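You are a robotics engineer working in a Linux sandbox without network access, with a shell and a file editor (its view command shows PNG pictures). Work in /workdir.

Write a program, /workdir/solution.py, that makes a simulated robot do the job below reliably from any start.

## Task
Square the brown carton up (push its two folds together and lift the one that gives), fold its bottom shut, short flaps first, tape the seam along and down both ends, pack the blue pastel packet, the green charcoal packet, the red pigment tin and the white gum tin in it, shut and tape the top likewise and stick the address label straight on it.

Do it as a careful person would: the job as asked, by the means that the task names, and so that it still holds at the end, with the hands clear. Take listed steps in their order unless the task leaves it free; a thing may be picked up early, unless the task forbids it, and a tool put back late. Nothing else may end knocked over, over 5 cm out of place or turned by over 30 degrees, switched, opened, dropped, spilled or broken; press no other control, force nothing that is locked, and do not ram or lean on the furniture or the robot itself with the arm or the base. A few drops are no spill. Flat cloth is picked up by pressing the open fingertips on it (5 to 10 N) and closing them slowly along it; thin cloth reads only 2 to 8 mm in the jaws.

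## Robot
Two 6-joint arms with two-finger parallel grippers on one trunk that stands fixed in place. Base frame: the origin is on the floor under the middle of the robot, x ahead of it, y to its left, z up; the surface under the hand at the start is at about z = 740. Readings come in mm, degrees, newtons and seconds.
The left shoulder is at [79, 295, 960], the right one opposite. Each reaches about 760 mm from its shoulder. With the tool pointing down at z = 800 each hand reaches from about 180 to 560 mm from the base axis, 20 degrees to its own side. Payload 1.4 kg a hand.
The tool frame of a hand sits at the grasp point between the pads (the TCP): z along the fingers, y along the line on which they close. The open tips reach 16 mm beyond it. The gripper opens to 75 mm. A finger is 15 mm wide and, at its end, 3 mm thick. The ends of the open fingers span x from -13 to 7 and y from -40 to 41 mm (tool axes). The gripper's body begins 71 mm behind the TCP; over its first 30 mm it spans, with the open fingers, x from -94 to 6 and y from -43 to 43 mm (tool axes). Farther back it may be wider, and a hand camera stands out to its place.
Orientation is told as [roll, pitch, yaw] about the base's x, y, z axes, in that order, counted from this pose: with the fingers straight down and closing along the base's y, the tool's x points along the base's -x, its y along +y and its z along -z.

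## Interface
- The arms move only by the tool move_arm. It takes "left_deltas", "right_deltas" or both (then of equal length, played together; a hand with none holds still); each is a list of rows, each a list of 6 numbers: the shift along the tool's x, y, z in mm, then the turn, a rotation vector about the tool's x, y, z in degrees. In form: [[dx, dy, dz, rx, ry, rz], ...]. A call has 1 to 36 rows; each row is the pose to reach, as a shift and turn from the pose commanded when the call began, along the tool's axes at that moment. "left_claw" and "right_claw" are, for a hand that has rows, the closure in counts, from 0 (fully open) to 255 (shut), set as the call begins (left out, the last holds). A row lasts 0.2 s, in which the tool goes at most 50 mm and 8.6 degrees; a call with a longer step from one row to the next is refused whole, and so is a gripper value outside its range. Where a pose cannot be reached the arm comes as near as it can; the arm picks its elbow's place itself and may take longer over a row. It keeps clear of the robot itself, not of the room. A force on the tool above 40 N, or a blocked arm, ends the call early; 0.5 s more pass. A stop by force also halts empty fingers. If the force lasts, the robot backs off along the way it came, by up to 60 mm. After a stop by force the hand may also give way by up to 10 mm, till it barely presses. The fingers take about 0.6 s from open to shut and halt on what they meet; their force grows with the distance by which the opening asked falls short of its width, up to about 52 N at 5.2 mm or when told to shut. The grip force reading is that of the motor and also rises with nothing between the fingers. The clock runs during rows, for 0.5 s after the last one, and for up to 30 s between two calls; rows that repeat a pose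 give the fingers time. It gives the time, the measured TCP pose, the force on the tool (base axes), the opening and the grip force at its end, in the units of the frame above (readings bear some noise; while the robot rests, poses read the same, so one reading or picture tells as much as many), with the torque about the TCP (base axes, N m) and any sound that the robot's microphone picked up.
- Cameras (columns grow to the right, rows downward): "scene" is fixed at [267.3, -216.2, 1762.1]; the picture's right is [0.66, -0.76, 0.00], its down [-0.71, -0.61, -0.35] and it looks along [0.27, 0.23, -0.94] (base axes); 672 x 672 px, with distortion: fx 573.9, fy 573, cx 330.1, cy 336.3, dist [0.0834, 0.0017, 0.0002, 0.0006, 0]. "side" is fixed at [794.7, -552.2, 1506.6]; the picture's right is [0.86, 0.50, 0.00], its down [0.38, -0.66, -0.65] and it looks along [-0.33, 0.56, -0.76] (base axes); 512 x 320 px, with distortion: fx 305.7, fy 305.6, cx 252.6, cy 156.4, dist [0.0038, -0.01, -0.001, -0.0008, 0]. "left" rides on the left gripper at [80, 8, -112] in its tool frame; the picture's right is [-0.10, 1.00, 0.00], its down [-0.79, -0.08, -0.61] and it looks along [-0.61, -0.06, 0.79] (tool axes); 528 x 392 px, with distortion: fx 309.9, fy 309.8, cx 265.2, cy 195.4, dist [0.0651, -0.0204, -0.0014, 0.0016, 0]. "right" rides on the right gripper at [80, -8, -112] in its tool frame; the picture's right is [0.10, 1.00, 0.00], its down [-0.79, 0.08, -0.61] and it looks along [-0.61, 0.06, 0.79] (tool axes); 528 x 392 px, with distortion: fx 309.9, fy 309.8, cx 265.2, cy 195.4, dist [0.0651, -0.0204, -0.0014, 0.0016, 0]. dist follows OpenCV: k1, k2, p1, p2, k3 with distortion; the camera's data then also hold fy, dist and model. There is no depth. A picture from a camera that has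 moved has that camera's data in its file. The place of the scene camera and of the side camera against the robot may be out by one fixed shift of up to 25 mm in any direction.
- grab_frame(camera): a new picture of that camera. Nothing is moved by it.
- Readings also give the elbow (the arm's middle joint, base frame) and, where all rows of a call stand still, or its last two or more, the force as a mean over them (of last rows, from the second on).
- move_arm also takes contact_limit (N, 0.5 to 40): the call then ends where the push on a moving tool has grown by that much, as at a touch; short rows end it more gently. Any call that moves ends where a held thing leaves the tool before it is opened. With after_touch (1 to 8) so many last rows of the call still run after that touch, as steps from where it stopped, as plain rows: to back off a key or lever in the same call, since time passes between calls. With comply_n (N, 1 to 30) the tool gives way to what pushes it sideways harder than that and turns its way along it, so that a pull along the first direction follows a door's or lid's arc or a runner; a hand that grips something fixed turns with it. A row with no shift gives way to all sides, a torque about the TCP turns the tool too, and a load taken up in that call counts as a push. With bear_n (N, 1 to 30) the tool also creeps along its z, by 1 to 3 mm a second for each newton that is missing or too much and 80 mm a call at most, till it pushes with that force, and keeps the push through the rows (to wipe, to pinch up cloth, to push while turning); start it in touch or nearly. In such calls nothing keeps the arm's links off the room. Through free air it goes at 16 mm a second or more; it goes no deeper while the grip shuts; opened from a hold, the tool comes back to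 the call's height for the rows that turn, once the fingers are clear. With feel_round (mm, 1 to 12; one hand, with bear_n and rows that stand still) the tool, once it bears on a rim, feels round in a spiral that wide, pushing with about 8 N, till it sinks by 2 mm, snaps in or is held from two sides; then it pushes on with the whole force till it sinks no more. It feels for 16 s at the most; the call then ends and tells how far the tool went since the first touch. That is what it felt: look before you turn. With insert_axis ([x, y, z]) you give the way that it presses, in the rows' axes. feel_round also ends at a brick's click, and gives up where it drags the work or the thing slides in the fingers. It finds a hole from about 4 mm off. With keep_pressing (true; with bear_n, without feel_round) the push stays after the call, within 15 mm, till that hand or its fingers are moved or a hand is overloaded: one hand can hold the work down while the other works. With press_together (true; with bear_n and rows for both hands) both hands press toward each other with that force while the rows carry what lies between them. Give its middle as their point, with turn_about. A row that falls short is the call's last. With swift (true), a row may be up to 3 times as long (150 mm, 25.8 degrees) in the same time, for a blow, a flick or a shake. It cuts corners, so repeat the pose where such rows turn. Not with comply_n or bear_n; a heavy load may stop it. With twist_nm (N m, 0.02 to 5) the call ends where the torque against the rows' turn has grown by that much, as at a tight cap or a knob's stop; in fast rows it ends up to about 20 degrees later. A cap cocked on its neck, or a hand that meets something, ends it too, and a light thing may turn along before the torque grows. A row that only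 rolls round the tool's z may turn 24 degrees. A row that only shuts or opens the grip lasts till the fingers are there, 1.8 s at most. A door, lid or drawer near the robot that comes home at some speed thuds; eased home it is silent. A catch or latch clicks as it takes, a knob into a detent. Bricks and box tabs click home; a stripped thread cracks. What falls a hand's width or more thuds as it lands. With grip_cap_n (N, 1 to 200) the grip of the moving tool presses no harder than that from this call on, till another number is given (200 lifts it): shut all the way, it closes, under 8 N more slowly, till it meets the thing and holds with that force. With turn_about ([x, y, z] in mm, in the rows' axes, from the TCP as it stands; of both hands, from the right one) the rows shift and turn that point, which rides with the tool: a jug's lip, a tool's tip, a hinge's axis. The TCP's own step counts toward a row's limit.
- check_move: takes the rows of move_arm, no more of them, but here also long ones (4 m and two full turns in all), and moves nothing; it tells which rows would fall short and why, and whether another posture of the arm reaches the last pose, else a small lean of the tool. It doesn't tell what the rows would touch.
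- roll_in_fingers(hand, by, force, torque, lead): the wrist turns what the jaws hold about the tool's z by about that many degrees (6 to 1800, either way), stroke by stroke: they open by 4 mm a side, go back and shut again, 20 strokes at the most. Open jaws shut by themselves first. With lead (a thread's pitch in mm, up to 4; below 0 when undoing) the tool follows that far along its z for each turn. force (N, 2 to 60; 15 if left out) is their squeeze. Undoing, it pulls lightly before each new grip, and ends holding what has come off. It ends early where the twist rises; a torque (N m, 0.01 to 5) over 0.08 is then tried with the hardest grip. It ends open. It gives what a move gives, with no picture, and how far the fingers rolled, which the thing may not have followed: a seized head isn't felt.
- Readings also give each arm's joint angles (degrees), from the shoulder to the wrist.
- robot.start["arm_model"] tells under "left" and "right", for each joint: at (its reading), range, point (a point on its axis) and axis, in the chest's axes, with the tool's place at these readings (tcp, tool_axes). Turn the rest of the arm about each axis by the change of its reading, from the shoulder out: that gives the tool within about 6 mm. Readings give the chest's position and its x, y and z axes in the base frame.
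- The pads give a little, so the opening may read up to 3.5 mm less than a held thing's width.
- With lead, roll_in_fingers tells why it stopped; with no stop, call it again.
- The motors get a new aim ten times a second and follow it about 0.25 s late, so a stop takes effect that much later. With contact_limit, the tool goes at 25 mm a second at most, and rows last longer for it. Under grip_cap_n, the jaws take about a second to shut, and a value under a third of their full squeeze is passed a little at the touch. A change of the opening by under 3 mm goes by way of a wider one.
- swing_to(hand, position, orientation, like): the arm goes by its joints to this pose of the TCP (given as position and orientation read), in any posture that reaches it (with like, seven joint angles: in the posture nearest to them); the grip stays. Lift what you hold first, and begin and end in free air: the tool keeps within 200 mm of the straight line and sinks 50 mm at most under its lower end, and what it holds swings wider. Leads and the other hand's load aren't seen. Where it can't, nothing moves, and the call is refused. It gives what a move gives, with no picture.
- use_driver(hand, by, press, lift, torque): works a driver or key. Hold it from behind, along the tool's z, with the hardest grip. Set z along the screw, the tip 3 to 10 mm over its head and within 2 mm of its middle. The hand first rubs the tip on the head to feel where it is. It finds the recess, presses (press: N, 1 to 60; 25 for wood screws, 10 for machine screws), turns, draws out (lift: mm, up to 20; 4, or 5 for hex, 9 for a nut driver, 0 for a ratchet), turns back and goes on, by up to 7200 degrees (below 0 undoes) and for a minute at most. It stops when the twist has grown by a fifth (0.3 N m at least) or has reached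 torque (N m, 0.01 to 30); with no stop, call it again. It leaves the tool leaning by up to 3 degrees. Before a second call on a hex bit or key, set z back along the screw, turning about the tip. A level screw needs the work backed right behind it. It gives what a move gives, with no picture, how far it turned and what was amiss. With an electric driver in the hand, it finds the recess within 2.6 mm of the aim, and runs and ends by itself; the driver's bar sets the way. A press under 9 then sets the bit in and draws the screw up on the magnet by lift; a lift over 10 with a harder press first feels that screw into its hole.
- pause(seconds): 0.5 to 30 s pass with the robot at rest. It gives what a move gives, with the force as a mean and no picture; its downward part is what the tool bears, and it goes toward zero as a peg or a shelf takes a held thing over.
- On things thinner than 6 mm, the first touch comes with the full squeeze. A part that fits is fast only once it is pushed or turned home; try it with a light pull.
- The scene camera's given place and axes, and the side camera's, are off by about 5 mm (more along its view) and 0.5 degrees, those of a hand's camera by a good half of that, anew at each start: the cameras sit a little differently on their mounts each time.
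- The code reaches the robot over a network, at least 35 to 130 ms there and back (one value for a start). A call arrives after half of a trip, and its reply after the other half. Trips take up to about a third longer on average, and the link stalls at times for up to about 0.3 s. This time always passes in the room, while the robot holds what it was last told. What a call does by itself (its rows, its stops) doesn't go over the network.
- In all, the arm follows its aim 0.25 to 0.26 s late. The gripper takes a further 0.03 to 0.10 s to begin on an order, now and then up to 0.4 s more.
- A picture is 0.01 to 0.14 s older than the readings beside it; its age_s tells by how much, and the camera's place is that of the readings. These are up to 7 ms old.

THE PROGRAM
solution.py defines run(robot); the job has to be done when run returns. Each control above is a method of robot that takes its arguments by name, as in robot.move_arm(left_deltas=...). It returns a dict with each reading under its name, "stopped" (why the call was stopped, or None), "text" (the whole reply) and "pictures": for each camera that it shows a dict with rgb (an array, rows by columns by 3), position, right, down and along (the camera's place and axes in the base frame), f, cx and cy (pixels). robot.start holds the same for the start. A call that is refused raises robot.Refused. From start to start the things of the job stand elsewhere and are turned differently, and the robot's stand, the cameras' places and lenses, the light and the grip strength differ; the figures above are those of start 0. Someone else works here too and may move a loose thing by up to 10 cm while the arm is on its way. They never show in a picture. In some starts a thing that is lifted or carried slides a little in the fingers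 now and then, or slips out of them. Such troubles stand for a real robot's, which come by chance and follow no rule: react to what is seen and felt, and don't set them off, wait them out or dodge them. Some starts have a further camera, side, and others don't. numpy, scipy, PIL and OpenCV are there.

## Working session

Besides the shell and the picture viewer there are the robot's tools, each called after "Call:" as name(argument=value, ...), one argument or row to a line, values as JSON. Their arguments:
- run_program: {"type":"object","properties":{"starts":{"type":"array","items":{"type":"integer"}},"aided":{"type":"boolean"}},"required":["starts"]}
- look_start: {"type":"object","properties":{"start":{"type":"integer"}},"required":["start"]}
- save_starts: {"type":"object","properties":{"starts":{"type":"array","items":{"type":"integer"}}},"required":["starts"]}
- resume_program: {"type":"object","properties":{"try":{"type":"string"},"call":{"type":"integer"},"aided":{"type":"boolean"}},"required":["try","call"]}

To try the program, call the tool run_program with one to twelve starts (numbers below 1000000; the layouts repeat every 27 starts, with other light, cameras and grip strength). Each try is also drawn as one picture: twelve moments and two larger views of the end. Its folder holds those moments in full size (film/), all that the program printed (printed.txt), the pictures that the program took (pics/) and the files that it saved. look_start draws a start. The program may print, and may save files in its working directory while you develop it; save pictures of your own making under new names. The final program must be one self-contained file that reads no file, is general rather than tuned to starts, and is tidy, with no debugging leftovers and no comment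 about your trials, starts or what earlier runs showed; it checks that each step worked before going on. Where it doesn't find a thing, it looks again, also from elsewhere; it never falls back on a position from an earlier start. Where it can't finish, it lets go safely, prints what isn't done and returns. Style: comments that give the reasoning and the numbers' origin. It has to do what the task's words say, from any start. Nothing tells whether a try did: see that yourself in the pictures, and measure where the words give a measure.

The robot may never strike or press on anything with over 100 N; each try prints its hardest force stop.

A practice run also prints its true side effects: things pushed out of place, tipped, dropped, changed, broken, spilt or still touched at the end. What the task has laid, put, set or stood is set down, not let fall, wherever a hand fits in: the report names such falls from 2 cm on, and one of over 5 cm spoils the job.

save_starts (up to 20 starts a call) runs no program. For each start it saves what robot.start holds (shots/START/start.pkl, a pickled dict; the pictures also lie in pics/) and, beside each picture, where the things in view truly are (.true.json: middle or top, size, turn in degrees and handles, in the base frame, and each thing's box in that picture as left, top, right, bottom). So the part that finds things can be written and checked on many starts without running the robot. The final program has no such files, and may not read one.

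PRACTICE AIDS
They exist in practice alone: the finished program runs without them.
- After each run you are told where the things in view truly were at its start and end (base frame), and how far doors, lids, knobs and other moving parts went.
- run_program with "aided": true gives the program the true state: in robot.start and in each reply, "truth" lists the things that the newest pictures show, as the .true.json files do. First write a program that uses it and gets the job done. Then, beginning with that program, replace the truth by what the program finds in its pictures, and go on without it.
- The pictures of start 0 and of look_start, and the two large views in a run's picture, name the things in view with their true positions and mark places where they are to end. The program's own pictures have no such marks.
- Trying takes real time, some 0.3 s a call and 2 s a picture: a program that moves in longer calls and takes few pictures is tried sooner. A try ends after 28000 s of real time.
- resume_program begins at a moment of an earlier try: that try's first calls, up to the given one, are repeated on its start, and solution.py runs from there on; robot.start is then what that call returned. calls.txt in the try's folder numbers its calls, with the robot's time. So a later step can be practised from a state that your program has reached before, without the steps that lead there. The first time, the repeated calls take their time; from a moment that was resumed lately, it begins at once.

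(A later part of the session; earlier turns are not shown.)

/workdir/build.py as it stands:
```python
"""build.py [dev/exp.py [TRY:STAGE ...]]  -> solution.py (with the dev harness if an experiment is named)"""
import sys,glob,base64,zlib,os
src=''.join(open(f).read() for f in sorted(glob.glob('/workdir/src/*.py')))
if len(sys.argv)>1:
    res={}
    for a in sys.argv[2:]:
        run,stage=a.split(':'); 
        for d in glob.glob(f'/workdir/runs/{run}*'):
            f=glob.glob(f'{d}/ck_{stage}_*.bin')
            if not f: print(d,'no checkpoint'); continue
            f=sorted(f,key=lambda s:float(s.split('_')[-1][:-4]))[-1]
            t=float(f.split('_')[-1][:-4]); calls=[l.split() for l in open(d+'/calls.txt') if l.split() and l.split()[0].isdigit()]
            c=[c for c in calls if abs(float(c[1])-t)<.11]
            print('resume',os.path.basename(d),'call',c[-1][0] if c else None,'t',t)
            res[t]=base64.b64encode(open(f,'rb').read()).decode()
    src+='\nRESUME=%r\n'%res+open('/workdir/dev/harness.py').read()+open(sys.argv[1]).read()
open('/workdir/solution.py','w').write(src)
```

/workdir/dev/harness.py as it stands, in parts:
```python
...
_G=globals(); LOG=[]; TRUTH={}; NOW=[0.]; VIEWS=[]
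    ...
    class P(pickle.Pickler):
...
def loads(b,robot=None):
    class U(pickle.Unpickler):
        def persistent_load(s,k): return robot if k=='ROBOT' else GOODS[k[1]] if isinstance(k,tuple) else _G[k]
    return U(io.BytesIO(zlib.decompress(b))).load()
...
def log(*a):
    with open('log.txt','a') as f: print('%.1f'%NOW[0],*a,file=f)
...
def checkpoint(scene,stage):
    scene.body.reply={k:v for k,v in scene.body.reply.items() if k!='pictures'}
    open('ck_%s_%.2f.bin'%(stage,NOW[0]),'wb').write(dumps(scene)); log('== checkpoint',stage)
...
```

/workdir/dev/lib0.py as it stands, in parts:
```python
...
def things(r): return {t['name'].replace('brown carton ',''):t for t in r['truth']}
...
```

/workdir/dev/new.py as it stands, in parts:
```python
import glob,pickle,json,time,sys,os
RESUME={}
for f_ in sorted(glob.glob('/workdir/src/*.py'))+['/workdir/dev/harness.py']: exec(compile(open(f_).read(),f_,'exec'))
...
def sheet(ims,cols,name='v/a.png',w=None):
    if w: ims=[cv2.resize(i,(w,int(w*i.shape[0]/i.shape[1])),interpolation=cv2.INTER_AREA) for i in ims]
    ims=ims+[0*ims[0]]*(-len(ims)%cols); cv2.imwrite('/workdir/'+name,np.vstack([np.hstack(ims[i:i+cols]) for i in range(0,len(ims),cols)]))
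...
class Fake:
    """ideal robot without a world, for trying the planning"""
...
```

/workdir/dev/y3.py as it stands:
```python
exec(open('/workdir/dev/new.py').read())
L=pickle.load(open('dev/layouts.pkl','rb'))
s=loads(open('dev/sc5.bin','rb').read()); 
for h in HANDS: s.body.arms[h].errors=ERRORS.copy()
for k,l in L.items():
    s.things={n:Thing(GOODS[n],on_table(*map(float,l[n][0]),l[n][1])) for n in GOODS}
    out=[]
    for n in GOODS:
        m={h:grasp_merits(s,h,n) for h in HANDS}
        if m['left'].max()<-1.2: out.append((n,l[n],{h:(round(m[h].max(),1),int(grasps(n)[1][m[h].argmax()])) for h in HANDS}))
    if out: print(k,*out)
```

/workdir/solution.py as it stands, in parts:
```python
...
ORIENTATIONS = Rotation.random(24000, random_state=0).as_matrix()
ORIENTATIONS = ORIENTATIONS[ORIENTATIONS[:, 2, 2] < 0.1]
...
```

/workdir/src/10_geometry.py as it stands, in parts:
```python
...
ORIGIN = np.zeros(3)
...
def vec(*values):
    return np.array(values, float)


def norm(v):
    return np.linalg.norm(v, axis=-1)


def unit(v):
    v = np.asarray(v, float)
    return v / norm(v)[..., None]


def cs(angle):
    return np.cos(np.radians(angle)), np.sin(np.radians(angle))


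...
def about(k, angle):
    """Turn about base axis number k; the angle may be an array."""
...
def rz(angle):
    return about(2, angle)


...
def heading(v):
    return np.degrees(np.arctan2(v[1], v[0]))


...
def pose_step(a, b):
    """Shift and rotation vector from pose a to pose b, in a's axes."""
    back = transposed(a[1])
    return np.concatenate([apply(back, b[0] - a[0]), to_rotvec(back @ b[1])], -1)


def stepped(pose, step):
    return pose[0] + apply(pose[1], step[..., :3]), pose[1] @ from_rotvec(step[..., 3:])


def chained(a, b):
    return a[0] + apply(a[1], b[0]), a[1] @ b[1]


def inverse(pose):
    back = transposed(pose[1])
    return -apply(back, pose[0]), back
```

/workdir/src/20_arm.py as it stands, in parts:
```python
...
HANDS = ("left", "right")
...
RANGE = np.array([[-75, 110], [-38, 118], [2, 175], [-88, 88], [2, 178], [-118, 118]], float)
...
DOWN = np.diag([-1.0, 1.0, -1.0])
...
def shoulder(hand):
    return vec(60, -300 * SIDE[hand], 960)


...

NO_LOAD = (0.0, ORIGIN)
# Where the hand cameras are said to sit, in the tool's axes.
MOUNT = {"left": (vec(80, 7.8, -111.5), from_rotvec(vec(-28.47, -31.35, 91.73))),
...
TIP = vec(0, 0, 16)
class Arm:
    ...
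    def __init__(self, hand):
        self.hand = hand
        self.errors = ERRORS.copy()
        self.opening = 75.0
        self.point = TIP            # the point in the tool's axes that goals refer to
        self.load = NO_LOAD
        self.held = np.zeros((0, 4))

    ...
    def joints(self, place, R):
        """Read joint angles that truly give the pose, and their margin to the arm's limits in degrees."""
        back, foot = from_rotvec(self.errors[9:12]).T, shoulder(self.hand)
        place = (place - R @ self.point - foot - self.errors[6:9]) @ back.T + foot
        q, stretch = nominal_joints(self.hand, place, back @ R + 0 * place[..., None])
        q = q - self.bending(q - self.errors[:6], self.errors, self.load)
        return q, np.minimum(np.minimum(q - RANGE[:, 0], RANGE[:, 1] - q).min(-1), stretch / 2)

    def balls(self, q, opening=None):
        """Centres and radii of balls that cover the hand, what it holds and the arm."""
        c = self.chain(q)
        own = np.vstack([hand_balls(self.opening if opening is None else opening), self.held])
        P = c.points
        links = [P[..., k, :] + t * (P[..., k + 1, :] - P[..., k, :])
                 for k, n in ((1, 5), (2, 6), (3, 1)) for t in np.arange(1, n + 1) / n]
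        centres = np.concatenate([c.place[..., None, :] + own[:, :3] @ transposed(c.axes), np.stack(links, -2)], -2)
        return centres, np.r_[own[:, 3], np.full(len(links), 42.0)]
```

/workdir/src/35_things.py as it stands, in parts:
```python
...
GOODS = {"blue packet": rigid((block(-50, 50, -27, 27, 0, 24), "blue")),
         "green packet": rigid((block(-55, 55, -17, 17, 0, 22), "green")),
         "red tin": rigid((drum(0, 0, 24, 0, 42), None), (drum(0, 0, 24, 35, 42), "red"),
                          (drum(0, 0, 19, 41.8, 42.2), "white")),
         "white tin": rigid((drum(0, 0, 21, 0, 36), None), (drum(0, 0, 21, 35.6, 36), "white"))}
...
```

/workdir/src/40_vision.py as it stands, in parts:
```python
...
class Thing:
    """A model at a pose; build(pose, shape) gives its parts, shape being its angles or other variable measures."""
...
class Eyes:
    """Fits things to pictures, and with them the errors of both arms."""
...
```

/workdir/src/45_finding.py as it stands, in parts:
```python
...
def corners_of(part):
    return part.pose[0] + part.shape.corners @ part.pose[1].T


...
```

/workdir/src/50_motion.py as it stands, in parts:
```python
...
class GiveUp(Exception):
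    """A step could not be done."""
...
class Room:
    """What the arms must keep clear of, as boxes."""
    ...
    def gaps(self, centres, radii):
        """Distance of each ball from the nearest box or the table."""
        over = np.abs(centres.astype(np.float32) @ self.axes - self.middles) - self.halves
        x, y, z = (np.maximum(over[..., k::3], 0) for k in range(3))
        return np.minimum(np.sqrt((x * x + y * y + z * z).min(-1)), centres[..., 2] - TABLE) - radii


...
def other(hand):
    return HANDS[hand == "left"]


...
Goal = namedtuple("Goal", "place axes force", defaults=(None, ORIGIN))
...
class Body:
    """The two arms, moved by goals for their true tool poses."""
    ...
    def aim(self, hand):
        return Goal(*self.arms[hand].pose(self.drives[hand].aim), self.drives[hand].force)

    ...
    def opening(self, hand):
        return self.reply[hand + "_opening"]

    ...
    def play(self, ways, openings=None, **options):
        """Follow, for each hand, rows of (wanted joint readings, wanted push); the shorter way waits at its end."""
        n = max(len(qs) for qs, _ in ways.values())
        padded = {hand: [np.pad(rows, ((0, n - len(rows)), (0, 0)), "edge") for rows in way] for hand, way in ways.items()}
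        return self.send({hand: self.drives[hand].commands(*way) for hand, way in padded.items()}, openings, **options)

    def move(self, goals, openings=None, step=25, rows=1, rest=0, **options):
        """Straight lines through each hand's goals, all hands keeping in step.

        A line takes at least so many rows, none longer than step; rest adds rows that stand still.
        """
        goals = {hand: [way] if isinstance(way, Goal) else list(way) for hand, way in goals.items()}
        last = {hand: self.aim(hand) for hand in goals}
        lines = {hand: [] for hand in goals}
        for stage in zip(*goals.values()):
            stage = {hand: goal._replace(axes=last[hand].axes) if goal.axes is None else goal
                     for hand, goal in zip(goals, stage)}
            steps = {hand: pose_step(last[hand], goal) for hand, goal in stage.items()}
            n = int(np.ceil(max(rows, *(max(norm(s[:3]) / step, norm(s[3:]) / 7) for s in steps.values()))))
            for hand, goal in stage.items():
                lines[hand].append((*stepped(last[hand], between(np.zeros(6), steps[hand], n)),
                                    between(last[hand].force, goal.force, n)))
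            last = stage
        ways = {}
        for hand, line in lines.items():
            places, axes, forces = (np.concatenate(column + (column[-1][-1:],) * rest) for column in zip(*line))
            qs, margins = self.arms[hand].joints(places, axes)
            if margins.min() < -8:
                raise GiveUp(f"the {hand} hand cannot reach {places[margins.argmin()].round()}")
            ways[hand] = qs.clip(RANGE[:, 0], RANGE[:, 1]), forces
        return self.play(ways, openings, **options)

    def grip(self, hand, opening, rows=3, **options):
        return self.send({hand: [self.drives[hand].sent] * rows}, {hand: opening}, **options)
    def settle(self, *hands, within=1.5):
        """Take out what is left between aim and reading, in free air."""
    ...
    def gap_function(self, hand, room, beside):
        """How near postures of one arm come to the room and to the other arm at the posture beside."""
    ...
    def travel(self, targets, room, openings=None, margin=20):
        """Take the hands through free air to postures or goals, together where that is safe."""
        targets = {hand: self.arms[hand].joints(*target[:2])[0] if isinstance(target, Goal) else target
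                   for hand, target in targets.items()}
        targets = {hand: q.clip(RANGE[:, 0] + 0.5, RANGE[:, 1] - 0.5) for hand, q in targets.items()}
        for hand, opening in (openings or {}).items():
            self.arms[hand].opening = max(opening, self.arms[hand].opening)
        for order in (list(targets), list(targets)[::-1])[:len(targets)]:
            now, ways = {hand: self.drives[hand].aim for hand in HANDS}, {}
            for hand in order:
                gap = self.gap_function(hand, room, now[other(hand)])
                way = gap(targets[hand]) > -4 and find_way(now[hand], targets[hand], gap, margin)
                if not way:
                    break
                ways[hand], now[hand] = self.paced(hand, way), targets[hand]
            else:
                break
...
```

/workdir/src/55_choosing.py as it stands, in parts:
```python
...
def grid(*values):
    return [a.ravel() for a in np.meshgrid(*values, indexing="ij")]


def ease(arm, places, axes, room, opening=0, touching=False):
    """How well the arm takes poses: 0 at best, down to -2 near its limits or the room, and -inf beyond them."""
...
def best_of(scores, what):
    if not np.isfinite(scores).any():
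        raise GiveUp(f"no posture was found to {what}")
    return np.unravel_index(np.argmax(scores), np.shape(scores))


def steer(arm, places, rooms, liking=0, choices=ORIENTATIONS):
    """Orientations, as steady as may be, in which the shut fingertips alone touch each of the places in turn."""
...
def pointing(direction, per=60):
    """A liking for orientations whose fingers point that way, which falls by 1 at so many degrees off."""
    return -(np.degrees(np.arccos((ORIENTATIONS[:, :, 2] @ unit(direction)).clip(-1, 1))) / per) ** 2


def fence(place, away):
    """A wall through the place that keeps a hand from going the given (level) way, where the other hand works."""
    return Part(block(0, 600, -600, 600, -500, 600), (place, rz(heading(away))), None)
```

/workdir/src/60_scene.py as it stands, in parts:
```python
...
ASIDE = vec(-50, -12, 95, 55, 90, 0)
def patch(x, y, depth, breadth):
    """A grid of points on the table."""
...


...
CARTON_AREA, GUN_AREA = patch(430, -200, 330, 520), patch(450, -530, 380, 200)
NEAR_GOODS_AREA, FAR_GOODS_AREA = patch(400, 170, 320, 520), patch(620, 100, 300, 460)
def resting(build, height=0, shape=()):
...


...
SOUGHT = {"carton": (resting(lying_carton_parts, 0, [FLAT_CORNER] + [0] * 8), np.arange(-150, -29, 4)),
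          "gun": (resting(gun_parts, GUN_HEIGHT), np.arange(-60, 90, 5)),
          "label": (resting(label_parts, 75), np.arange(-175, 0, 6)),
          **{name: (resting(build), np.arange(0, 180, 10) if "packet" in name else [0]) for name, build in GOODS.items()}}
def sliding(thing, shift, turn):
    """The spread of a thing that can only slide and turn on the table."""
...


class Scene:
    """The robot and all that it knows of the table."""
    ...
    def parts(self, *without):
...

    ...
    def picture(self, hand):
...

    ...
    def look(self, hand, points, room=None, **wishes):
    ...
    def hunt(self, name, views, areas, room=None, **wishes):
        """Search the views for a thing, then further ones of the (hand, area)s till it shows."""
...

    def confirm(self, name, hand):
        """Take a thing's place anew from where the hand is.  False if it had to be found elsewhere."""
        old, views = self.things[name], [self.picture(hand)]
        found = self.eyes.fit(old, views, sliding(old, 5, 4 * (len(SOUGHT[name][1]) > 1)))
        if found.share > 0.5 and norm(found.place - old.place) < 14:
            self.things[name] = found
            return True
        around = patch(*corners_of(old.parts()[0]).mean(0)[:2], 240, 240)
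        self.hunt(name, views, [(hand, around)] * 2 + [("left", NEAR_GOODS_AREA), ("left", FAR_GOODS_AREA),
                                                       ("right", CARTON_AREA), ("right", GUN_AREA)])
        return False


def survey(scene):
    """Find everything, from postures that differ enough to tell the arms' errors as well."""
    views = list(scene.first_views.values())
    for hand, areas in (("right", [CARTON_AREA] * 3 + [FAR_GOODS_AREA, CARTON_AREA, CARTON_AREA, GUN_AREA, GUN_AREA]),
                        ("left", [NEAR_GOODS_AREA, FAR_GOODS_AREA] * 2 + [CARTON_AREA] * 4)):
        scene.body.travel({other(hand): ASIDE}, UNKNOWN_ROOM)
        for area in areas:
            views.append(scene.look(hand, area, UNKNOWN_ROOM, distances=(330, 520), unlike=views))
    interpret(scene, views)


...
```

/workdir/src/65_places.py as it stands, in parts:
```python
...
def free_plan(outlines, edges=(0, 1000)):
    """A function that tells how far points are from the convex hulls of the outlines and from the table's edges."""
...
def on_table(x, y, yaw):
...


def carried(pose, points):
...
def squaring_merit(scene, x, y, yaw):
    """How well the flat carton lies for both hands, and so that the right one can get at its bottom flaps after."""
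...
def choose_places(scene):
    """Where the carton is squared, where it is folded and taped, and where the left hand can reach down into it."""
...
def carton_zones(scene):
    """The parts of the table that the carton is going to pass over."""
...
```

```bash
cd /workdir && cat > src/70_goods.py <<'E'


# ---------------------------------------------------------------- sliding things over the table

# Of cardboard or tin on the table, as the hands feel it.
TABLE_FRICTION = 0.4


def poses_between(a, b, n):
    return stepped(a, np.outer(np.linspace(0, 1, n), pose_step(a, b)))


def drag_ways(scene, name, tips, target):
    """For each hand, the places and orientations of its fingertips as they slide a thing to the target pose."""
    thing, ways = scene.things[name], {}
    poses = list(zip(*poses_between(thing.pose, target, 3)))
    for hand, tip in tips.items():
        places = [carried(pose, tip)[0] for pose in poses]
        rooms = [scene.parts(name) + thing.build(pose, thing.shape) for pose in poses]
        if len(tips) == 2:
            for room, place, pose in zip(rooms, places, poses):
                far = carried(pose, tips[other(hand)])[0]
                room.append(fence((place + far) / 2, far - place))
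        ways[hand] = list(zip(places, steer(scene.body.arms[hand], places, [Room(room) for room in rooms], pointing(-Z))))
    return ways


def drag(scene, name, tips, target, press):
    """Slide a thing to the target pose by shut fingertips that press on it at tips (its own axes)."""
    body, ways = scene.body, drag_ways(scene, name, tips, target)
    above = {hand: Goal(way[0][0] + 45 * Z, way[0][1]) for hand, way in ways.items()}
    body.travel({**dict.fromkeys(HANDS, ASIDE), **above}, scene.room(), dict.fromkeys(tips, 75))
    before = scene.things[name].pose
    if not scene.confirm(name, *tips):
        raise GiveUp(f"the {name} was no longer in its place")
    shift = scene.things[name].place - before[0]
    body.move({hand: Goal(way[0][0] + shift + 15 * Z) for hand, way in ways.items()}, dict.fromkeys(tips, 0), rows=5)
    body.settle(*tips)
    body.move({hand: [Goal(way[0][0] + shift + 3 * Z), Goal(way[0][0] + shift, None, -press * Z)]
               for hand, way in ways.items()}, rows=3)
    pushes = {hand: TABLE_FRICTION * (press + 0.7) * unit(way[-1][0] - way[0][0] + 1e-6) - press * Z
              for hand, way in ways.items()}
    body.move({hand: [Goal(way[0][0] + shift, None, pushes[hand]), *[Goal(*key, pushes[hand]) for key in way[1:]],
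                      Goal(*way[-1], -press * Z)] for hand, way in ways.items()}, step=8, rows=3)
    # The lean of the soft arms is taken back before they lift, or they would flick the thing on.
    ends = {hand: body.pose(hand)[0] for hand in tips}
    body.move({hand: [Goal(ends[hand], None, -press * Z), Goal(ends[hand] + 4 * Z), Goal(ends[hand] + 50 * Z)]
               for hand in tips}, rows=2)
    moved = np.mean([ends[hand] - way[-1][0] for hand, way in ways.items()], 0) * vec(1, 1, 0)
    scene.things[name] = Thing(scene.things[name].build, (target[0] + moved, target[1]), scene.things[name].shape)
    for hand in tips:
        body.grip(hand, 75)
    scene.confirm(name, *tips)


# ---------------------------------------------------------------- handling the goods

# Firm enough for things of about 1 N, and a good deal less than the jaws' full squeeze on a cardboard packet.
GOODS_GRIP = 22


def extent(name):
    """Length, width and height of one of the goods."""
    return 2 * resting(GOODS[name]).parts()[0].shape.half


def foot(name):
    """Points round the foot of one of the goods, in its own axes."""
    ring = rz(np.arange(0, 360, 22.5))[:, :, 0]
    return (ring if "tin" in name else ring / np.abs(ring).max(1)[:, None]) * extent(name) / 2


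def grasps(name):
    """Poses of the fingertips on one of the goods (own axes), and the hand's lean in each."""
    yaw, lean = grid(np.arange(0, 360, 15 if "tin" in name else 180), np.arange(-48, 49, 4))
    axes = rz(yaw) @ about(1, lean) @ DOWN
    # The last 20 mm of the pads are to lie on the sides, over the middle, with the tips 5 mm clear of the table.
    level = np.maximum(extent(name)[2] - 26, 5 + 7 * np.abs(cs(lean)[1]))
    return (10 * axes[:, :, 2] * vec(1, 1, 0) + np.outer(level, Z), axes), np.abs(lean)


def jaws_for(name):
    return min(75, extent(name)[1] + 24)


def grasp_merits(scene, name, pose=None):
    """How well the left hand can use each of the grasps.  It alone picks, as the goods lie on its side."""
    poses, lean = grasps(name)
    places, axes = chained(pose or scene.things[name].pose, poses)
    scores = [ease(scene.body.arms["left"], places + up * Z, axes, scene.room(name), jaws_for(name)) for up in (0, 55)]
    return np.min(scores, 0) - (lean / 45) ** 2


def check_hold(scene, name):
    # The pads give, so the opening reads up to 3.5 mm less than the width.
    if not -7 < scene.body.opening("left") - extent(name)[1] < 3:
        raise GiveUp(f"the {name} is not in the fingers")


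def take(scene, name, suits=0):
    """Pick one of the goods up with the best grasp that suits what follows.  Gives the grasp."""
    body, poses = scene.body, grasps(name)[0]
    k = best_of(grasp_merits(scene, name) + suits, f"take the {name}")
    grasp = poses[0][k], poses[1][k]
    place, axes = chained(scene.things[name].pose, grasp)
    body.travel({"right": ASIDE, "left": Goal(place + 55 * Z, axes)}, scene.room(), {"left": jaws_for(name)})
    if not scene.confirm(name, "left"):
        raise GiveUp(f"the {name} was no longer in its place")
    place, axes = chained(scene.things[name].pose, grasp)
    body.move({"left": Goal(place + 38 * Z, axes)}, rows=2)
    body.settle("left")
    body.move({"left": Goal(place)}, step=9)
    body.grip("left", 0, rows=5, grip_cap_n=GOODS_GRIP)
    body.arms["left"].held = np.c_[carried(inverse(grasp), foot(name)) + TIP, np.ones(16)]
    body.move({"left": Goal(place + 16 * Z)}, step=8)
    check_hold(scene, name)
    return grasp


def set_down(scene, name, pose, grasp):
    """Lower what the hand holds to the pose, let it go and draw the fingers up clear of it."""
    body = scene.body
    place, axes = chained(pose, grasp)
    body.move({"left": Goal(place + 12 * Z, axes)}, step=15)
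    body.settle("left")
    body.move({"left": Goal(place - Z, axes, -Z)}, step=5)
    check_hold(scene, name)
    body.grip("left", extent(name)[1] + 12)
    body.arms["left"].held = NOTHING
    scene.things[name] = Thing(GOODS[name], pose)
    body.move({"left": Goal(place + 45 * Z)}, step=12)


def parking_merit(scene, name, pose):
    """Above 0 where one of the goods is out of the carton's way and the left hand can take it from straight above."""
    points = carried(pose, foot(name))
    from_things = free_plan([corners_of(part) for part in scene.parts(name, "carton")])(points).min(-1)
    from_zones = free_plan(carton_zones(scene), scene.edges)(points).min(-1)
    reach = norm((pose[0] - shoulder("left"))[..., :2])
    return np.min([(from_things - 16) / 20, (from_zones - 18) / 20, (470 - reach) / 30, (reach - 250) / 30], 0)


def shift_good(scene, name):
    """Carry one of the goods to a parking place."""
    body, arm, old = scene.body, scene.body.arms["left"], scene.things[name]
    grasp = take(scene, name)
    poses = on_table(*grid(np.arange(220, 540, 10.0), np.arange(0, 520, 10.0), np.arange(0, 360, 15.0)))
    places, axes = chained(poses, grasp)
    q, margin = arm.joints(places, axes)
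    merit = parking_merit(scene, name, poses)
    # Filling the table from its left edge leaves the most room for the others.
    merit = np.where((merit > 0) & (margin > 2),
                     2 * merit.clip(max=1) + places[:, 1] / 400 - np.abs(q - body.q("left")).max(1) / 150, -np.inf)
    best = np.argsort(-merit)[:1500]
    held, arm.held = arm.held, NOTHING
    scores = merit[best] + np.min([ease(arm, places[best] + up * Z, axes[best], scene.room(name), jaws_for(name))
                                   for up in (0, 45)], 0)
    arm.held = held
    if not np.isfinite(scores).any():
        set_down(scene, name, old.pose, grasp)
        raise GiveUp(f"there was no room to put the {name} aside")
    k = best[np.argmax(scores)]
    body.carry_low("left", Goal(places[k], axes[k]), scene.room(name))
    set_down(scene, name, (poses[0][k], poses[1][k]), grasp)


def draw_near(scene, name):
    """Slide one of the goods by the shortest clear line to where the left hand can grasp it."""
    thing = scene.things[name]
    gap = free_plan([corners_of(part) for part in scene.parts(name)], scene.edges)
    now = gap(carried(thing.pose, foot(name))).min()
    for length, bend in zip(*grid(np.arange(30, 240, 20), [0, 20, -20, 40, -40, 65, -65])):
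        way = rz(heading(shoulder("left") - thing.place) + bend)[:, 0]
        target = thing.place + length * way, thing.axes
        short = target[0] - 15 * way, thing.axes
        if (gap(carried(poses_between(thing.pose, target, 12), foot(name))).min() > min(now - 3, 12)
                and min(grasp_merits(scene, name, pose).max() for pose in (target, short)) > -1.3):
            # Pressed a little behind its middle, a tin is further from tipping forward.
            tip = vec(extent(name)[2] * Z - 4 * way @ thing.axes)
            for hand in HANDS:
                try:
                    drag_ways(scene, name, {hand: tip}, target)
                except GiveUp:
                    continue
                return drag(scene, name, {hand: tip}, target, 4.5)
    raise GiveUp(f"the {name} is out of reach")


def park(scene, name):
    """See that one of the goods lies ready for packing, out of the carton's way."""
    if parking_merit(scene, name, scene.things[name].pose) < -0.25:
        if grasp_merits(scene, name).max() < -1.7:
            draw_near(scene, name)
        shift_good(scene, name)
E
python - <<'E'
s=open('/workdir/src/20_arm.py').read()
s=s.replace("NO_LOAD = (0.0, ORIGIN)\n","NO_LOAD, NOTHING = (0.0, ORIGIN), np.zeros((0, 4))\n").replace("self.held = np.zeros((0, 4))","self.held = NOTHING         # balls that cover what it holds")
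open('/workdir/src/20_arm.py','w').write(s)
s=open('/workdir/src/50_motion.py').read()
s+='''
    def carry_low(self, hand, goal, room):
        """Take what the hand holds to above the goal, no higher than needed, so that a slip would do no harm."""
        here, gap = self.aim(hand), self.gap_function(hand, room, self.drives[other(hand)].aim)
        for rise in (16, 35, 60, 100):
            level = max(goal.place[2] + rise, here.place[2])
            start, end = (Goal(vec(*pose.place[:2], level), pose.axes) for pose in (here, goal))
            q, margin = self.arms[hand].joints(*poses_between(start, end, 30))
            if margin.min() > 0 and gap(q).min() > min(8, gap(q[[0, -1]]).min() - 1):
                return self.move({hand: [start, end]}, step=25)
        self.move({hand: Goal(here.place + 40 * Z)})
        self.travel({hand: Goal(goal.place + 55 * Z, goal.axes)}, room)
'''
# a stopped move is an error unless the caller asked for a touch
s=s.replace("""        return self.play(ways, openings, **options)

    def grip""","""        if not self.play(ways, openings, **options) and self.reply["stopped"]:
            raise GiveUp("a move was stopped: " + self.reply["stopped"])

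    def grip""")
s=s.replace("""        targets = {hand: q.clip(RANGE[:, 0] + 0.5, RANGE[:, 1] - 0.5) for hand, q in targets.items()}
""","""        targets = {hand: q.clip(RANGE[:, 0] + 0.5, RANGE[:, 1] - 0.5) for hand, q in targets.items()
                   if hand in (openings or {}) or np.abs(q - self.drives[hand].aim).max() > 0.1}
        if not targets:
            return
""")
open('/workdir/src/50_motion.py','w').write(s)
s=open('/workdir/src/70_goods.py').read()
f='''def poses_between(a, b, n):
    return stepped(a, np.outer(np.linspace(0, 1, n), pose_step(a, b)))


'''
s=s.replace(f,''); open('/workdir/src/70_goods.py','w').write(s)
s=open('/workdir/src/10_geometry.py').read()
s=s.replace("def chained(",f+"def chained(")
open('/workdir/src/10_geometry.py','w').write(s)
s=open('/workdir/src/60_scene.py').read()
a=s.index("    def confirm("); b=s.index("def survey")
s=s[:a]+'''    def confirm(self, name, *hands):
        """Take a thing's place anew from where the hands are.  False if it had to be found elsewhere."""
        old, views = self.things[name], [self.picture(hand) for hand in hands]
        found = self.eyes.fit(old, views, sliding(old, 5, 4 * (len(SOUGHT[name][1]) > 1)))
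        if found.share > 0.5 and norm(found.place - old.place) < 14:
            self.things[name] = found
            return True
        corners = np.vstack([corners_of(part) for part in old.parts()])
        around = patch(*corners.mean(0)[:2], *(np.ptp(corners, axis=0)[:2] + 160))
        views.append(self.look(hands[-1], around, unlike=views))
        self.hunt(name, views, [(hands[0], around), ("left", NEAR_GOODS_AREA), ("left", FAR_GOODS_AREA),
                                ("right", CARTON_AREA), ("right", GUN_AREA)])
        return False


'''+s[b:]
open('/workdir/src/60_scene.py','w').write(s)
E
cat >> dev/harness.py <<'E'
TN={'blue packet':'blue pastel packet','green packet':'green charcoal packet','red tin':'red pigment tin','white tin':'white gum tin','carton':'brown carton','gun':'red tape gun','label':'address label'}
def traced(name):
    f=_G[name]
    def g(*a,**k):
        log('>',name,*[x for x in a if isinstance(x,(str,int,float))])
        try: return f(*a,**k)
        except GiveUp as e: log('!',name,e); raise
    g.__name__=name; _G[name]=g
_fit=Eyes.fit
def fit(s,thing,views,*a,**k):
    r=_fit(s,thing,views,*a,**k); log('fit',len(views),'share %.2f'%r.share,r.place,'%.1f'%heading(r.axes[:,0]),'moved',r.place-thing.place,r.shape if len(r.shape) else ''); return r
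if 'NOLOG' not in _G: Eyes.fit=fit
def tr(name):
    t=TRUTH.get(TN.get(name,name)); return t and (t['centre'],t.get('yaw'),t.get('tilt'),round(NOW[0]-t['t']))
E
sed -i 's/^RESUME={}/RESUME={}; NOLOG=1/' dev/new.py
cat > dev/y4.py <<'E'
exec(open('/workdir/dev/new.py').read())
def scene_of(k):
    f=Fake(k); s=loads(open(f'dev/sc{k}.bin','rb').read()); s.body.robot=f
    for h in HANDS: f.cmd[h]=s.body.drives[h].sent
    f.r=dict(s.body.reply); return s
Scene.confirm=lambda *a:True
check_hold=lambda *a:None
Body.settle=lambda *a,**k:None
def plan(s,extra=()):
    im=np.full((*(np.array(PLAN.shape[:2])*3//2),3),255,'u1')
    def px(p): return np.stack([(PLAN[0,-1,1]-p[...,1])/CELL*1.5,(PLAN[-1,0,0]-p[...,0])/CELL*1.5],-1).astype(np.int32)
    for p in s.parts(): cv2.polylines(im,[cv2.convexHull(px(corners_of(p)))],True,(0,130,0))
    for p in extra: cv2.polylines(im,[cv2.convexHull(px(p))],True,(255,0,0))
    cv2.polylines(im,[px(vec((900,s.edges[1]),s.edges,(s.edges[0],-700)))],False,(0,0,255)); return im
if __name__=='__main__' and len(sys.argv)>1:
  ims=[]
  for n in('draw_near','shift_good'): traced(n)
  for k in map(int,sys.argv[1:]):
    s=scene_of(k); choose_places(s); t=time.time(); print(k,s.squaring_spot[0],heading(s.squaring_spot[1][:,0]),s.packing_spot[0])
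    for n in sorted(GOODS,key=lambda n:norm(s.things[n].place-shoulder('left'))):
        try: park(s,n)
        except GiveUp as e: print('!!',n,e)
    print(round(time.time()-t),'s; robot',round(s.body.robot.t)); ims.append(plan(s,carton_zones(s)))
  sheet(ims,3)
E
python dev/y4.py 1 5 8 12 18 23 | tr '\n' ';'
```

```text
1 [440. -72. 740.] -88.0 [382.  24. 740.];> shift_good green packet;> shift_good white tin;> shift_good red tin;1 s; robot 53;5 [446. -72. 740.] -88.0 [450. 132. 740.];> shift_good green packet;> shift_good blue packet;> shift_good white tin;> shift_good red tin;1 s; robot 67;8 [434. -80. 740.] -88.0 [386.  28. 740.];> shift_good green packet;> shift_good blue packet;> shift_good white tin;> draw_near red tin;! draw_near the red tin is out of reach;!! red tin the red tin is out of reach;2 s; robot 56;12 [434. -72. 740.] -88.0 [342. -16. 740.];> shift_good green packet;> shift_good blue packet;> shift_good white tin;1 s; robot 59;18 [440. -72. 740.] -88.0 [386.  28. 740.];> shift_good green packet;> shift_good white tin;> shift_good red tin;> draw_near blue packet;> shift_good blue packet;3 s; robot 82;23 [440. -72. 740.] -88.0 [346. -12. 740.];> shift_good blue packet;> shift_good white tin;> shift_good green packet;1 s; robot 52;
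```

View /workdir/v/a.png

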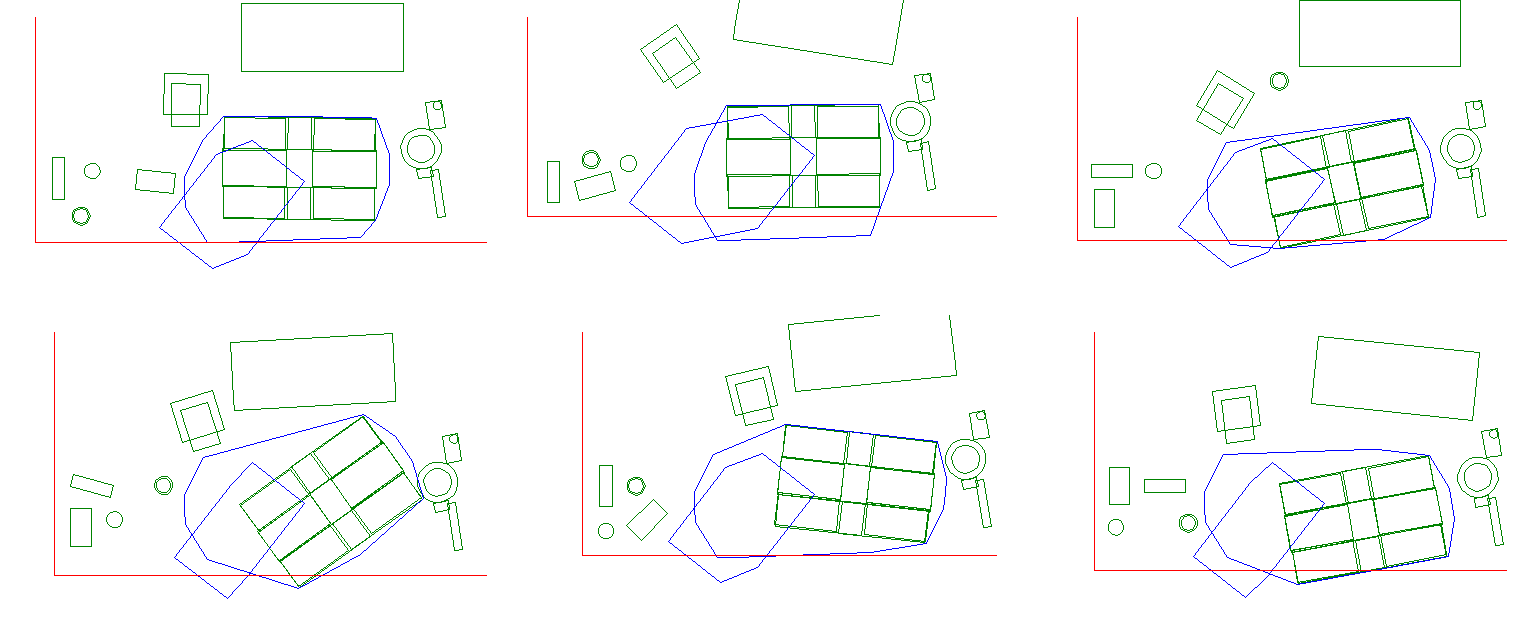

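```bash
cd /workdir && python - <<'E'
s=open('/workdir/src/70_goods.py').read()
a=s.index("def grasp_merits")
s=s[:a]+'''def grasp_merits(scene, hand, name, pose=None):
    poses, lean = grasps(name)
    places, axes = chained(pose or scene.things[name].pose, poses)
    scores = [ease(scene.body.arms[hand], places + up * Z, axes, scene.room(name), jaws_for(name)) for up in (0, 55)]
    return np.min(scores, 0) - (lean / 45) ** 2


def check_hold(scene, hand, name):
    # The pads give, so the opening reads up to 3.5 mm less than the width.
    if not -7 < scene.body.opening(hand) - extent(name)[1] < 3:
        raise GiveUp(f"the {name} is not in the fingers")


def take(scene, hand, name, suits=0):
    """Pick one of the goods up with the best grasp that suits what follows.  Gives the grasp."""
    body, poses = scene.body, grasps(name)[0]
    k = best_of(grasp_merits(scene, hand, name) + suits, f"take the {name}")
    grasp = poses[0][k], poses[1][k]
    place, axes = chained(scene.things[name].pose, grasp)
    body.travel({other(hand): ASIDE, hand: Goal(place + 55 * Z, axes)}, scene.room(), {hand: jaws_for(name)})
    if not scene.confirm(name, hand):
        raise GiveUp(f"the {name} was no longer in its place")
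    place, axes = chained(scene.things[name].pose, grasp)
    body.move({hand: Goal(place + 38 * Z, axes)}, rows=2)
    body.settle(hand)
    body.move({hand: Goal(place)}, step=9)
    body.grip(hand, 0, rows=5, grip_cap_n=GOODS_GRIP)
    body.arms[hand].held = np.c_[carried(inverse(grasp), foot(name)) + TIP, np.ones(16)]
    body.move({hand: Goal(place + 16 * Z)}, step=8)
    check_hold(scene, hand, name)
    return grasp


def set_down(scene, hand, name, pose, grasp):
    """Lower what the hand holds to the pose, let it go and draw the fingers up clear of it."""
    body = scene.body
    place, axes = chained(pose, grasp)
    body.move({hand: Goal(place + 12 * Z, axes)}, step=15)
    body.settle(hand)
    body.move({hand: Goal(place - Z, axes, -Z)}, step=5)
    check_hold(scene, hand, name)
    body.grip(hand, extent(name)[1] + 12)
    body.arms[hand].held = NOTHING
    scene.things[name] = Thing(GOODS[name], pose)
    body.move({hand: Goal(place + 45 * Z)}, step=12)


def parking_merit(scene, name, pose):
    """Above 0 where one of the goods is out of the carton's way and the left hand can take it from straight above."""
    points = carried(pose, foot(name))
    from_things = free_plan([corners_of(part) for part in scene.parts(name, "carton")])(points).min(-1)
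    from_zones = free_plan(carton_zones(scene), scene.edges)(points).min(-1)
    reach = norm((pose[0] - shoulder("left"))[..., :2])
    return np.min([(from_things - 16) / 20, (from_zones - 18) / 20, (470 - reach) / 30, (reach - 250) / 30], 0)


def shift_good(scene, hand, name):
    """Carry one of the goods to a parking place or, with the right hand, to where the left one can take over."""
    body, arm, old = scene.body, scene.body.arms[hand], scene.things[name]
    grasp = take(scene, hand, name)
    poses = on_table(*grid(np.arange(220, 640, 10.0), np.arange(-50, 520, 10.0), np.arange(0, 360, 15.0)))
    if hand == "left":
        # Filling the table from its left edge leaves the most room for the others.
        spare, liking = parking_merit(scene, name, poses), poses[0][:, 1] / 400
    else:
        gap = free_plan([corners_of(part) for part in scene.parts(name)], scene.edges)
        spare = (gap(carried(poses, foot(name))).min(-1) - 10) / 20
        liking = -norm((poses[0] - shoulder("left"))[:, :2]).clip(min=470) / 60
    places, axes = chained(poses, grasp)
    q, margin = arm.joints(places, axes)
    merit = np.where((spare > 0) & (margin > 2), 2 * spare.clip(max=1) + liking, -np.inf)
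    merit -= np.abs(q - body.q(hand)).max(1) / 150
    best = np.argsort(-merit)[:1500]
    held, arm.held = arm.held, NOTHING
    scores = merit[best] + np.min([ease(arm, places[best] + up * Z, axes[best], scene.room(name), jaws_for(name))
                                   for up in (0, 45)], 0)
    arm.held = held
    if not np.isfinite(scores).any():
        set_down(scene, hand, name, old.pose, grasp)
        raise GiveUp(f"there was no room to put the {name} aside")
    k = best[np.argmax(scores)]
    body.carry_low(hand, Goal(places[k], axes[k]), scene.room(name))
    set_down(scene, hand, name, (poses[0][k], poses[1][k]), grasp)


def draw_near(scene, name):
    """Slide one of the goods by the shortest clear line to where a hand can grasp it."""
    thing = scene.things[name]
    gap = free_plan([corners_of(part) for part in scene.parts(name)], scene.edges)
    now = gap(carried(thing.pose, foot(name))).min()
    for length, hand, bend in zip(*grid(np.arange(30, 200, 20), HANDS, [0, 25, -25, 50, -50, 80, -80])):
        way = rz(heading(shoulder(hand) - thing.place) + bend)[:, 0]
        target, short = (thing.place + length * way, thing.axes), (thing.place + (length - 15) * way, thing.axes)
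        if (gap(carried(poses_between(thing.pose, target, 12), foot(name))).min() > min(now - 3, 12)
                and min(grasp_merits(scene, hand, name, pose).max() for pose in (target, short)) > AWKWARD):
            # Pressed a little behind its middle, a tin is further from tipping forward.
            tips = {hand: (extent(name)[2] * Z - 4 * way @ thing.axes)[None]}
            try:
                drag_ways(scene, name, tips, target)
            except GiveUp:
                continue
            return drag(scene, name, tips, target, 4.5)
    raise GiveUp(f"the {name} is out of reach")


def park(scene, name):
    """See that one of the goods lies ready for packing, out of the carton's way."""
    for _ in range(4):
        if parking_merit(scene, name, scene.things[name].pose) > -0.25:
            return
        able = [hand for hand in HANDS if grasp_merits(scene, hand, name).max() > AWKWARD]
        if able:
            shift_good(scene, able[0], name)
        else:
            draw_near(scene, name)
    raise GiveUp(f"the {name} could not be put aside")
'''
s=s.replace("GOODS_GRIP = 22\n","GOODS_GRIP = 22\n# The merit of a grasp at full lean and within a few degrees of the arm's limits.\nAWKWARD = -1.75\n")
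open('/workdir/src/70_goods.py','w').write(s)
E
python dev/y4.py 8 18 | tr '\n' ';'
cat > src/75_opening.py <<'E'


# ---------------------------------------------------------------- making the carton up

# Where the fingertips press on the flat carton to slide it: on its two upper walls, well apart.
FLAT_TIPS = {"left": vec((-40, 20, 11)), "right": vec((190, 20, 13))}


def lay_out(scene):
    """Bring the flat carton to where both hands can get at its folds."""
    def merit(pose):
        return squaring_merit(scene, *pose[0][:2], heading(pose[1][:, 0]))

    for _ in range(3):
        if merit(scene.things["carton"].pose) > merit(scene.squaring_spot) - 0.7:
            return
        drag(scene, "carton", FLAT_TIPS, scene.squaring_spot, 6)
E
cat > dev/x2.py <<'E'
for n in('draw_near','shift_good','drag'): traced(n)
def main(scene):
    if not scene.things: survey(scene); checkpoint(scene,'survey')
    choose_places(scene)
    for n in sorted(GOODS,key=lambda n:norm(scene.things[n].place-shoulder('left'))):
        for i in range(3):
            try: park(scene,n); log(n,scene.things[n].place,heading(scene.things[n].axes[:,0]).round()); break
            except GiveUp as e: print(n,e); scene.body.arms['left'].held=NOTHING
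    checkpoint(scene,'parked'); log(scene.squaring_spot[0])
    lay_out(scene); checkpoint(scene,'laid')
E
python build.py dev/x2.py
```

```text
8 [434. -80. 740.] -88.0 [386.  28. 740.];> shift_good left green packet;> shift_good left blue packet;> shift_good left white tin;> draw_near red tin;! draw_near the red tin is out of reach;!! red tin the red tin is out of reach;3 s; robot 56;18 [440. -72. 740.] -88.0 [386.  28. 740.];> shift_good left green packet;> shift_good left white tin;> shift_good left red tin;> shift_good right blue packet;> shift_good left blue packet;2 s; robot 85;
```

```bash
cd /workdir && cat > dev/y5.py <<'E'
__name__='x'
exec(open('/workdir/dev/y4.py').read())
s=scene_of(8); n='red tin'; t=s.things[n]; print(t.place)
for L in(30,50,70,90,110):
    way=unit((shoulder('right')-t.place)*vec(1,1,0)); print(L,grasp_merits(s,'right',n,(t.place+L*way,t.axes)).max())
arm=s.body.arms['right']; p=t.place+42*Z; q,m=arm.joints(p,ORIENTATIONS); print((m>1).sum(),m.max()); sc=ease(arm,p,ORIENTATIONS,s.room(),touching=True); print(np.isfinite(sc).sum(),sc.max())
E
python dev/y5.py
```

```text
[729.99 -95.22 740.  ]
30 -inf
50 -inf
70 -1.7130226493176117
90 -1.3846414825062692
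110 -1.0788095733265817
1405 39.40881249876395
8 -0.9962310791015625
```

```bash
cd /workdir && cat >> dev/y5.py <<'E'
lean=np.degrees(np.arccos(-ORIENTATIONS[:,2,2])); k=np.flatnonzero((m>1)&(lean<72)); print(len(k),lean[m>1].min())
c,r=arm.balls(q[k],0); g=s.room().gaps(c,r)[:,10:]; i=g.argmin(1)+10
for j in range(0,len(k),len(k)//12): print(lean[k[j]].round(),q[k[j]].round(),m[k[j]].round(),i[j],c[j,i[j]].round(),g[j].min().round(1))
print(arm.errors)
E
python dev/y5.py | tail -17
```

```text
1405 39.40881249876395
8 -0.9962310791015625
606 35.31481076778197
51.0 [ 23.  74.  47.   6.  97. -68.] 11.0 47 [ 130. -277.  967.] 6.4
64.0 [ 23.  70.  69. -24.  94. -73.] 29.0 15 [ 704. -103.  790.] 3.5
58.0 [18. 70. 55. -6. 89. -8.] 17.0 15 [705. -99. 795.] 7.7
63.0 [ 16.  69.  75. -29.  96. 101.] 17.0 12 [ 704. -111.  789.] 2.5
57.0 [ 18.  68.  65. -10. 105.  80.] 25.0 14 [704. -94. 794.] 6.7
62.0 [ 9. 77. 44. -2. 61. 26.] 9.0 47 [ 136. -293.  964.] 3.2
47.0 [  17.   70.   54.    9.   72. -108.] 10.0 47 [ 132. -285.  971.] 9.7
69.0 [ 13.  70.  72. -34.  83.  71.] 33.0 14 [ 703. -103.  788.] 1.6
66.0 [ 18.  68.  73. -29. 103.  69.] 34.0 14 [703. -96. 789.] 2.9
64.0 [ 26.  80.  37.   3. 126.  10.] 5.0 47 [ 130. -273.  962.] 0.5
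69.0 [ 23.  70.  66. -27. 105. -23.] 26.0 46 [ 581. -147.  762.] -8.7
63.0 [ 24.  73.  54. -11. 110. -20.] 16.0 15 [703. -93. 791.] 4.6
45.0 [ 17.  73.  46.  15. 100.  87.] 10.0 47 [ 132. -284.  968.] 7.5
[-0.11  0.16 -0.37  2.56  1.72  1.8   5.29 -4.68 -8.23  0.57 -1.18 -0.    0.32 -0.85  2.74 -0.24 -0.08 -0.06  0.05  0.13  0.34  0.52]
```

```bash
cd /workdir && python - <<'E'
s=open('/workdir/src/20_arm.py').read()
s=s.replace("""        links = [P[..., k, :] + t * (P[..., k + 1, :] - P[..., k, :])
                 for k, n in ((1, 5), (2, 6), (3, 1)) for t in np.arange(1, n + 1) / n]
""","""        # The root of the upper arm is left out: it sits on the bench and can reach nothing else.
        links = [P[..., k, :] + t * (P[..., k + 1, :] - P[..., k, :])
                 for k, ts in ((1, (0.6, 0.8, 1)), (2, np.arange(1, 7) / 6), (3, (1,))) for t in ts]
""")
open('/workdir/src/20_arm.py','w').write(s)
E
sed -i "s/m={h:grasp_merits(s,h,n)/m={h:grasp_merits(s,h,n)/" dev/y3.py; python dev/y3.py | sed 's/np.float64//g'; python dev/y4.py 8 18 | tr '\n' ';'; python build.py dev/x2.py
```

```text
0 ('white tin', ([680.0, 86.0], 86.0), {'left': ((-1.4), 44), 'right': ((-inf), 48)})
8 ('red tin', ([734.0, -86.0], -86.0), {'left': ((-inf), 48), 'right': ((-inf), 48)})
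17 ('white tin', ([633.0, -43.0], 91.0), {'left': ((-1.7), 48), 'right': ((-0.8), 40)})
18 ('blue packet', ([561.0, -28.0], -117.0), {'left': ((-inf), 48), 'right': ((-0.4), 28)})
22 ('red tin', ([651.0, -51.0], -31.0), {'left': ((-inf), 48), 'right': ((-1.0), 44)})
24 ('white tin', ([688.0, 16.0], 163.0), {'left': ((-inf), 48), 'right': ((-inf), 48)})
8 [434. -80. 740.] -88.0 [386.  28. 740.];> shift_good left green packet;> shift_good left blue packet;> shift_good left white tin;> draw_near red tin;> shift_good right red tin;> shift_good left red tin;3 s; robot 109;18 [440. -72. 740.] -88.0 [386.  28. 740.];> shift_good left green packet;> shift_good left white tin;> shift_good left red tin;> shift_good right blue packet;> shift_good left blue packet;2 s; robot 86;
```

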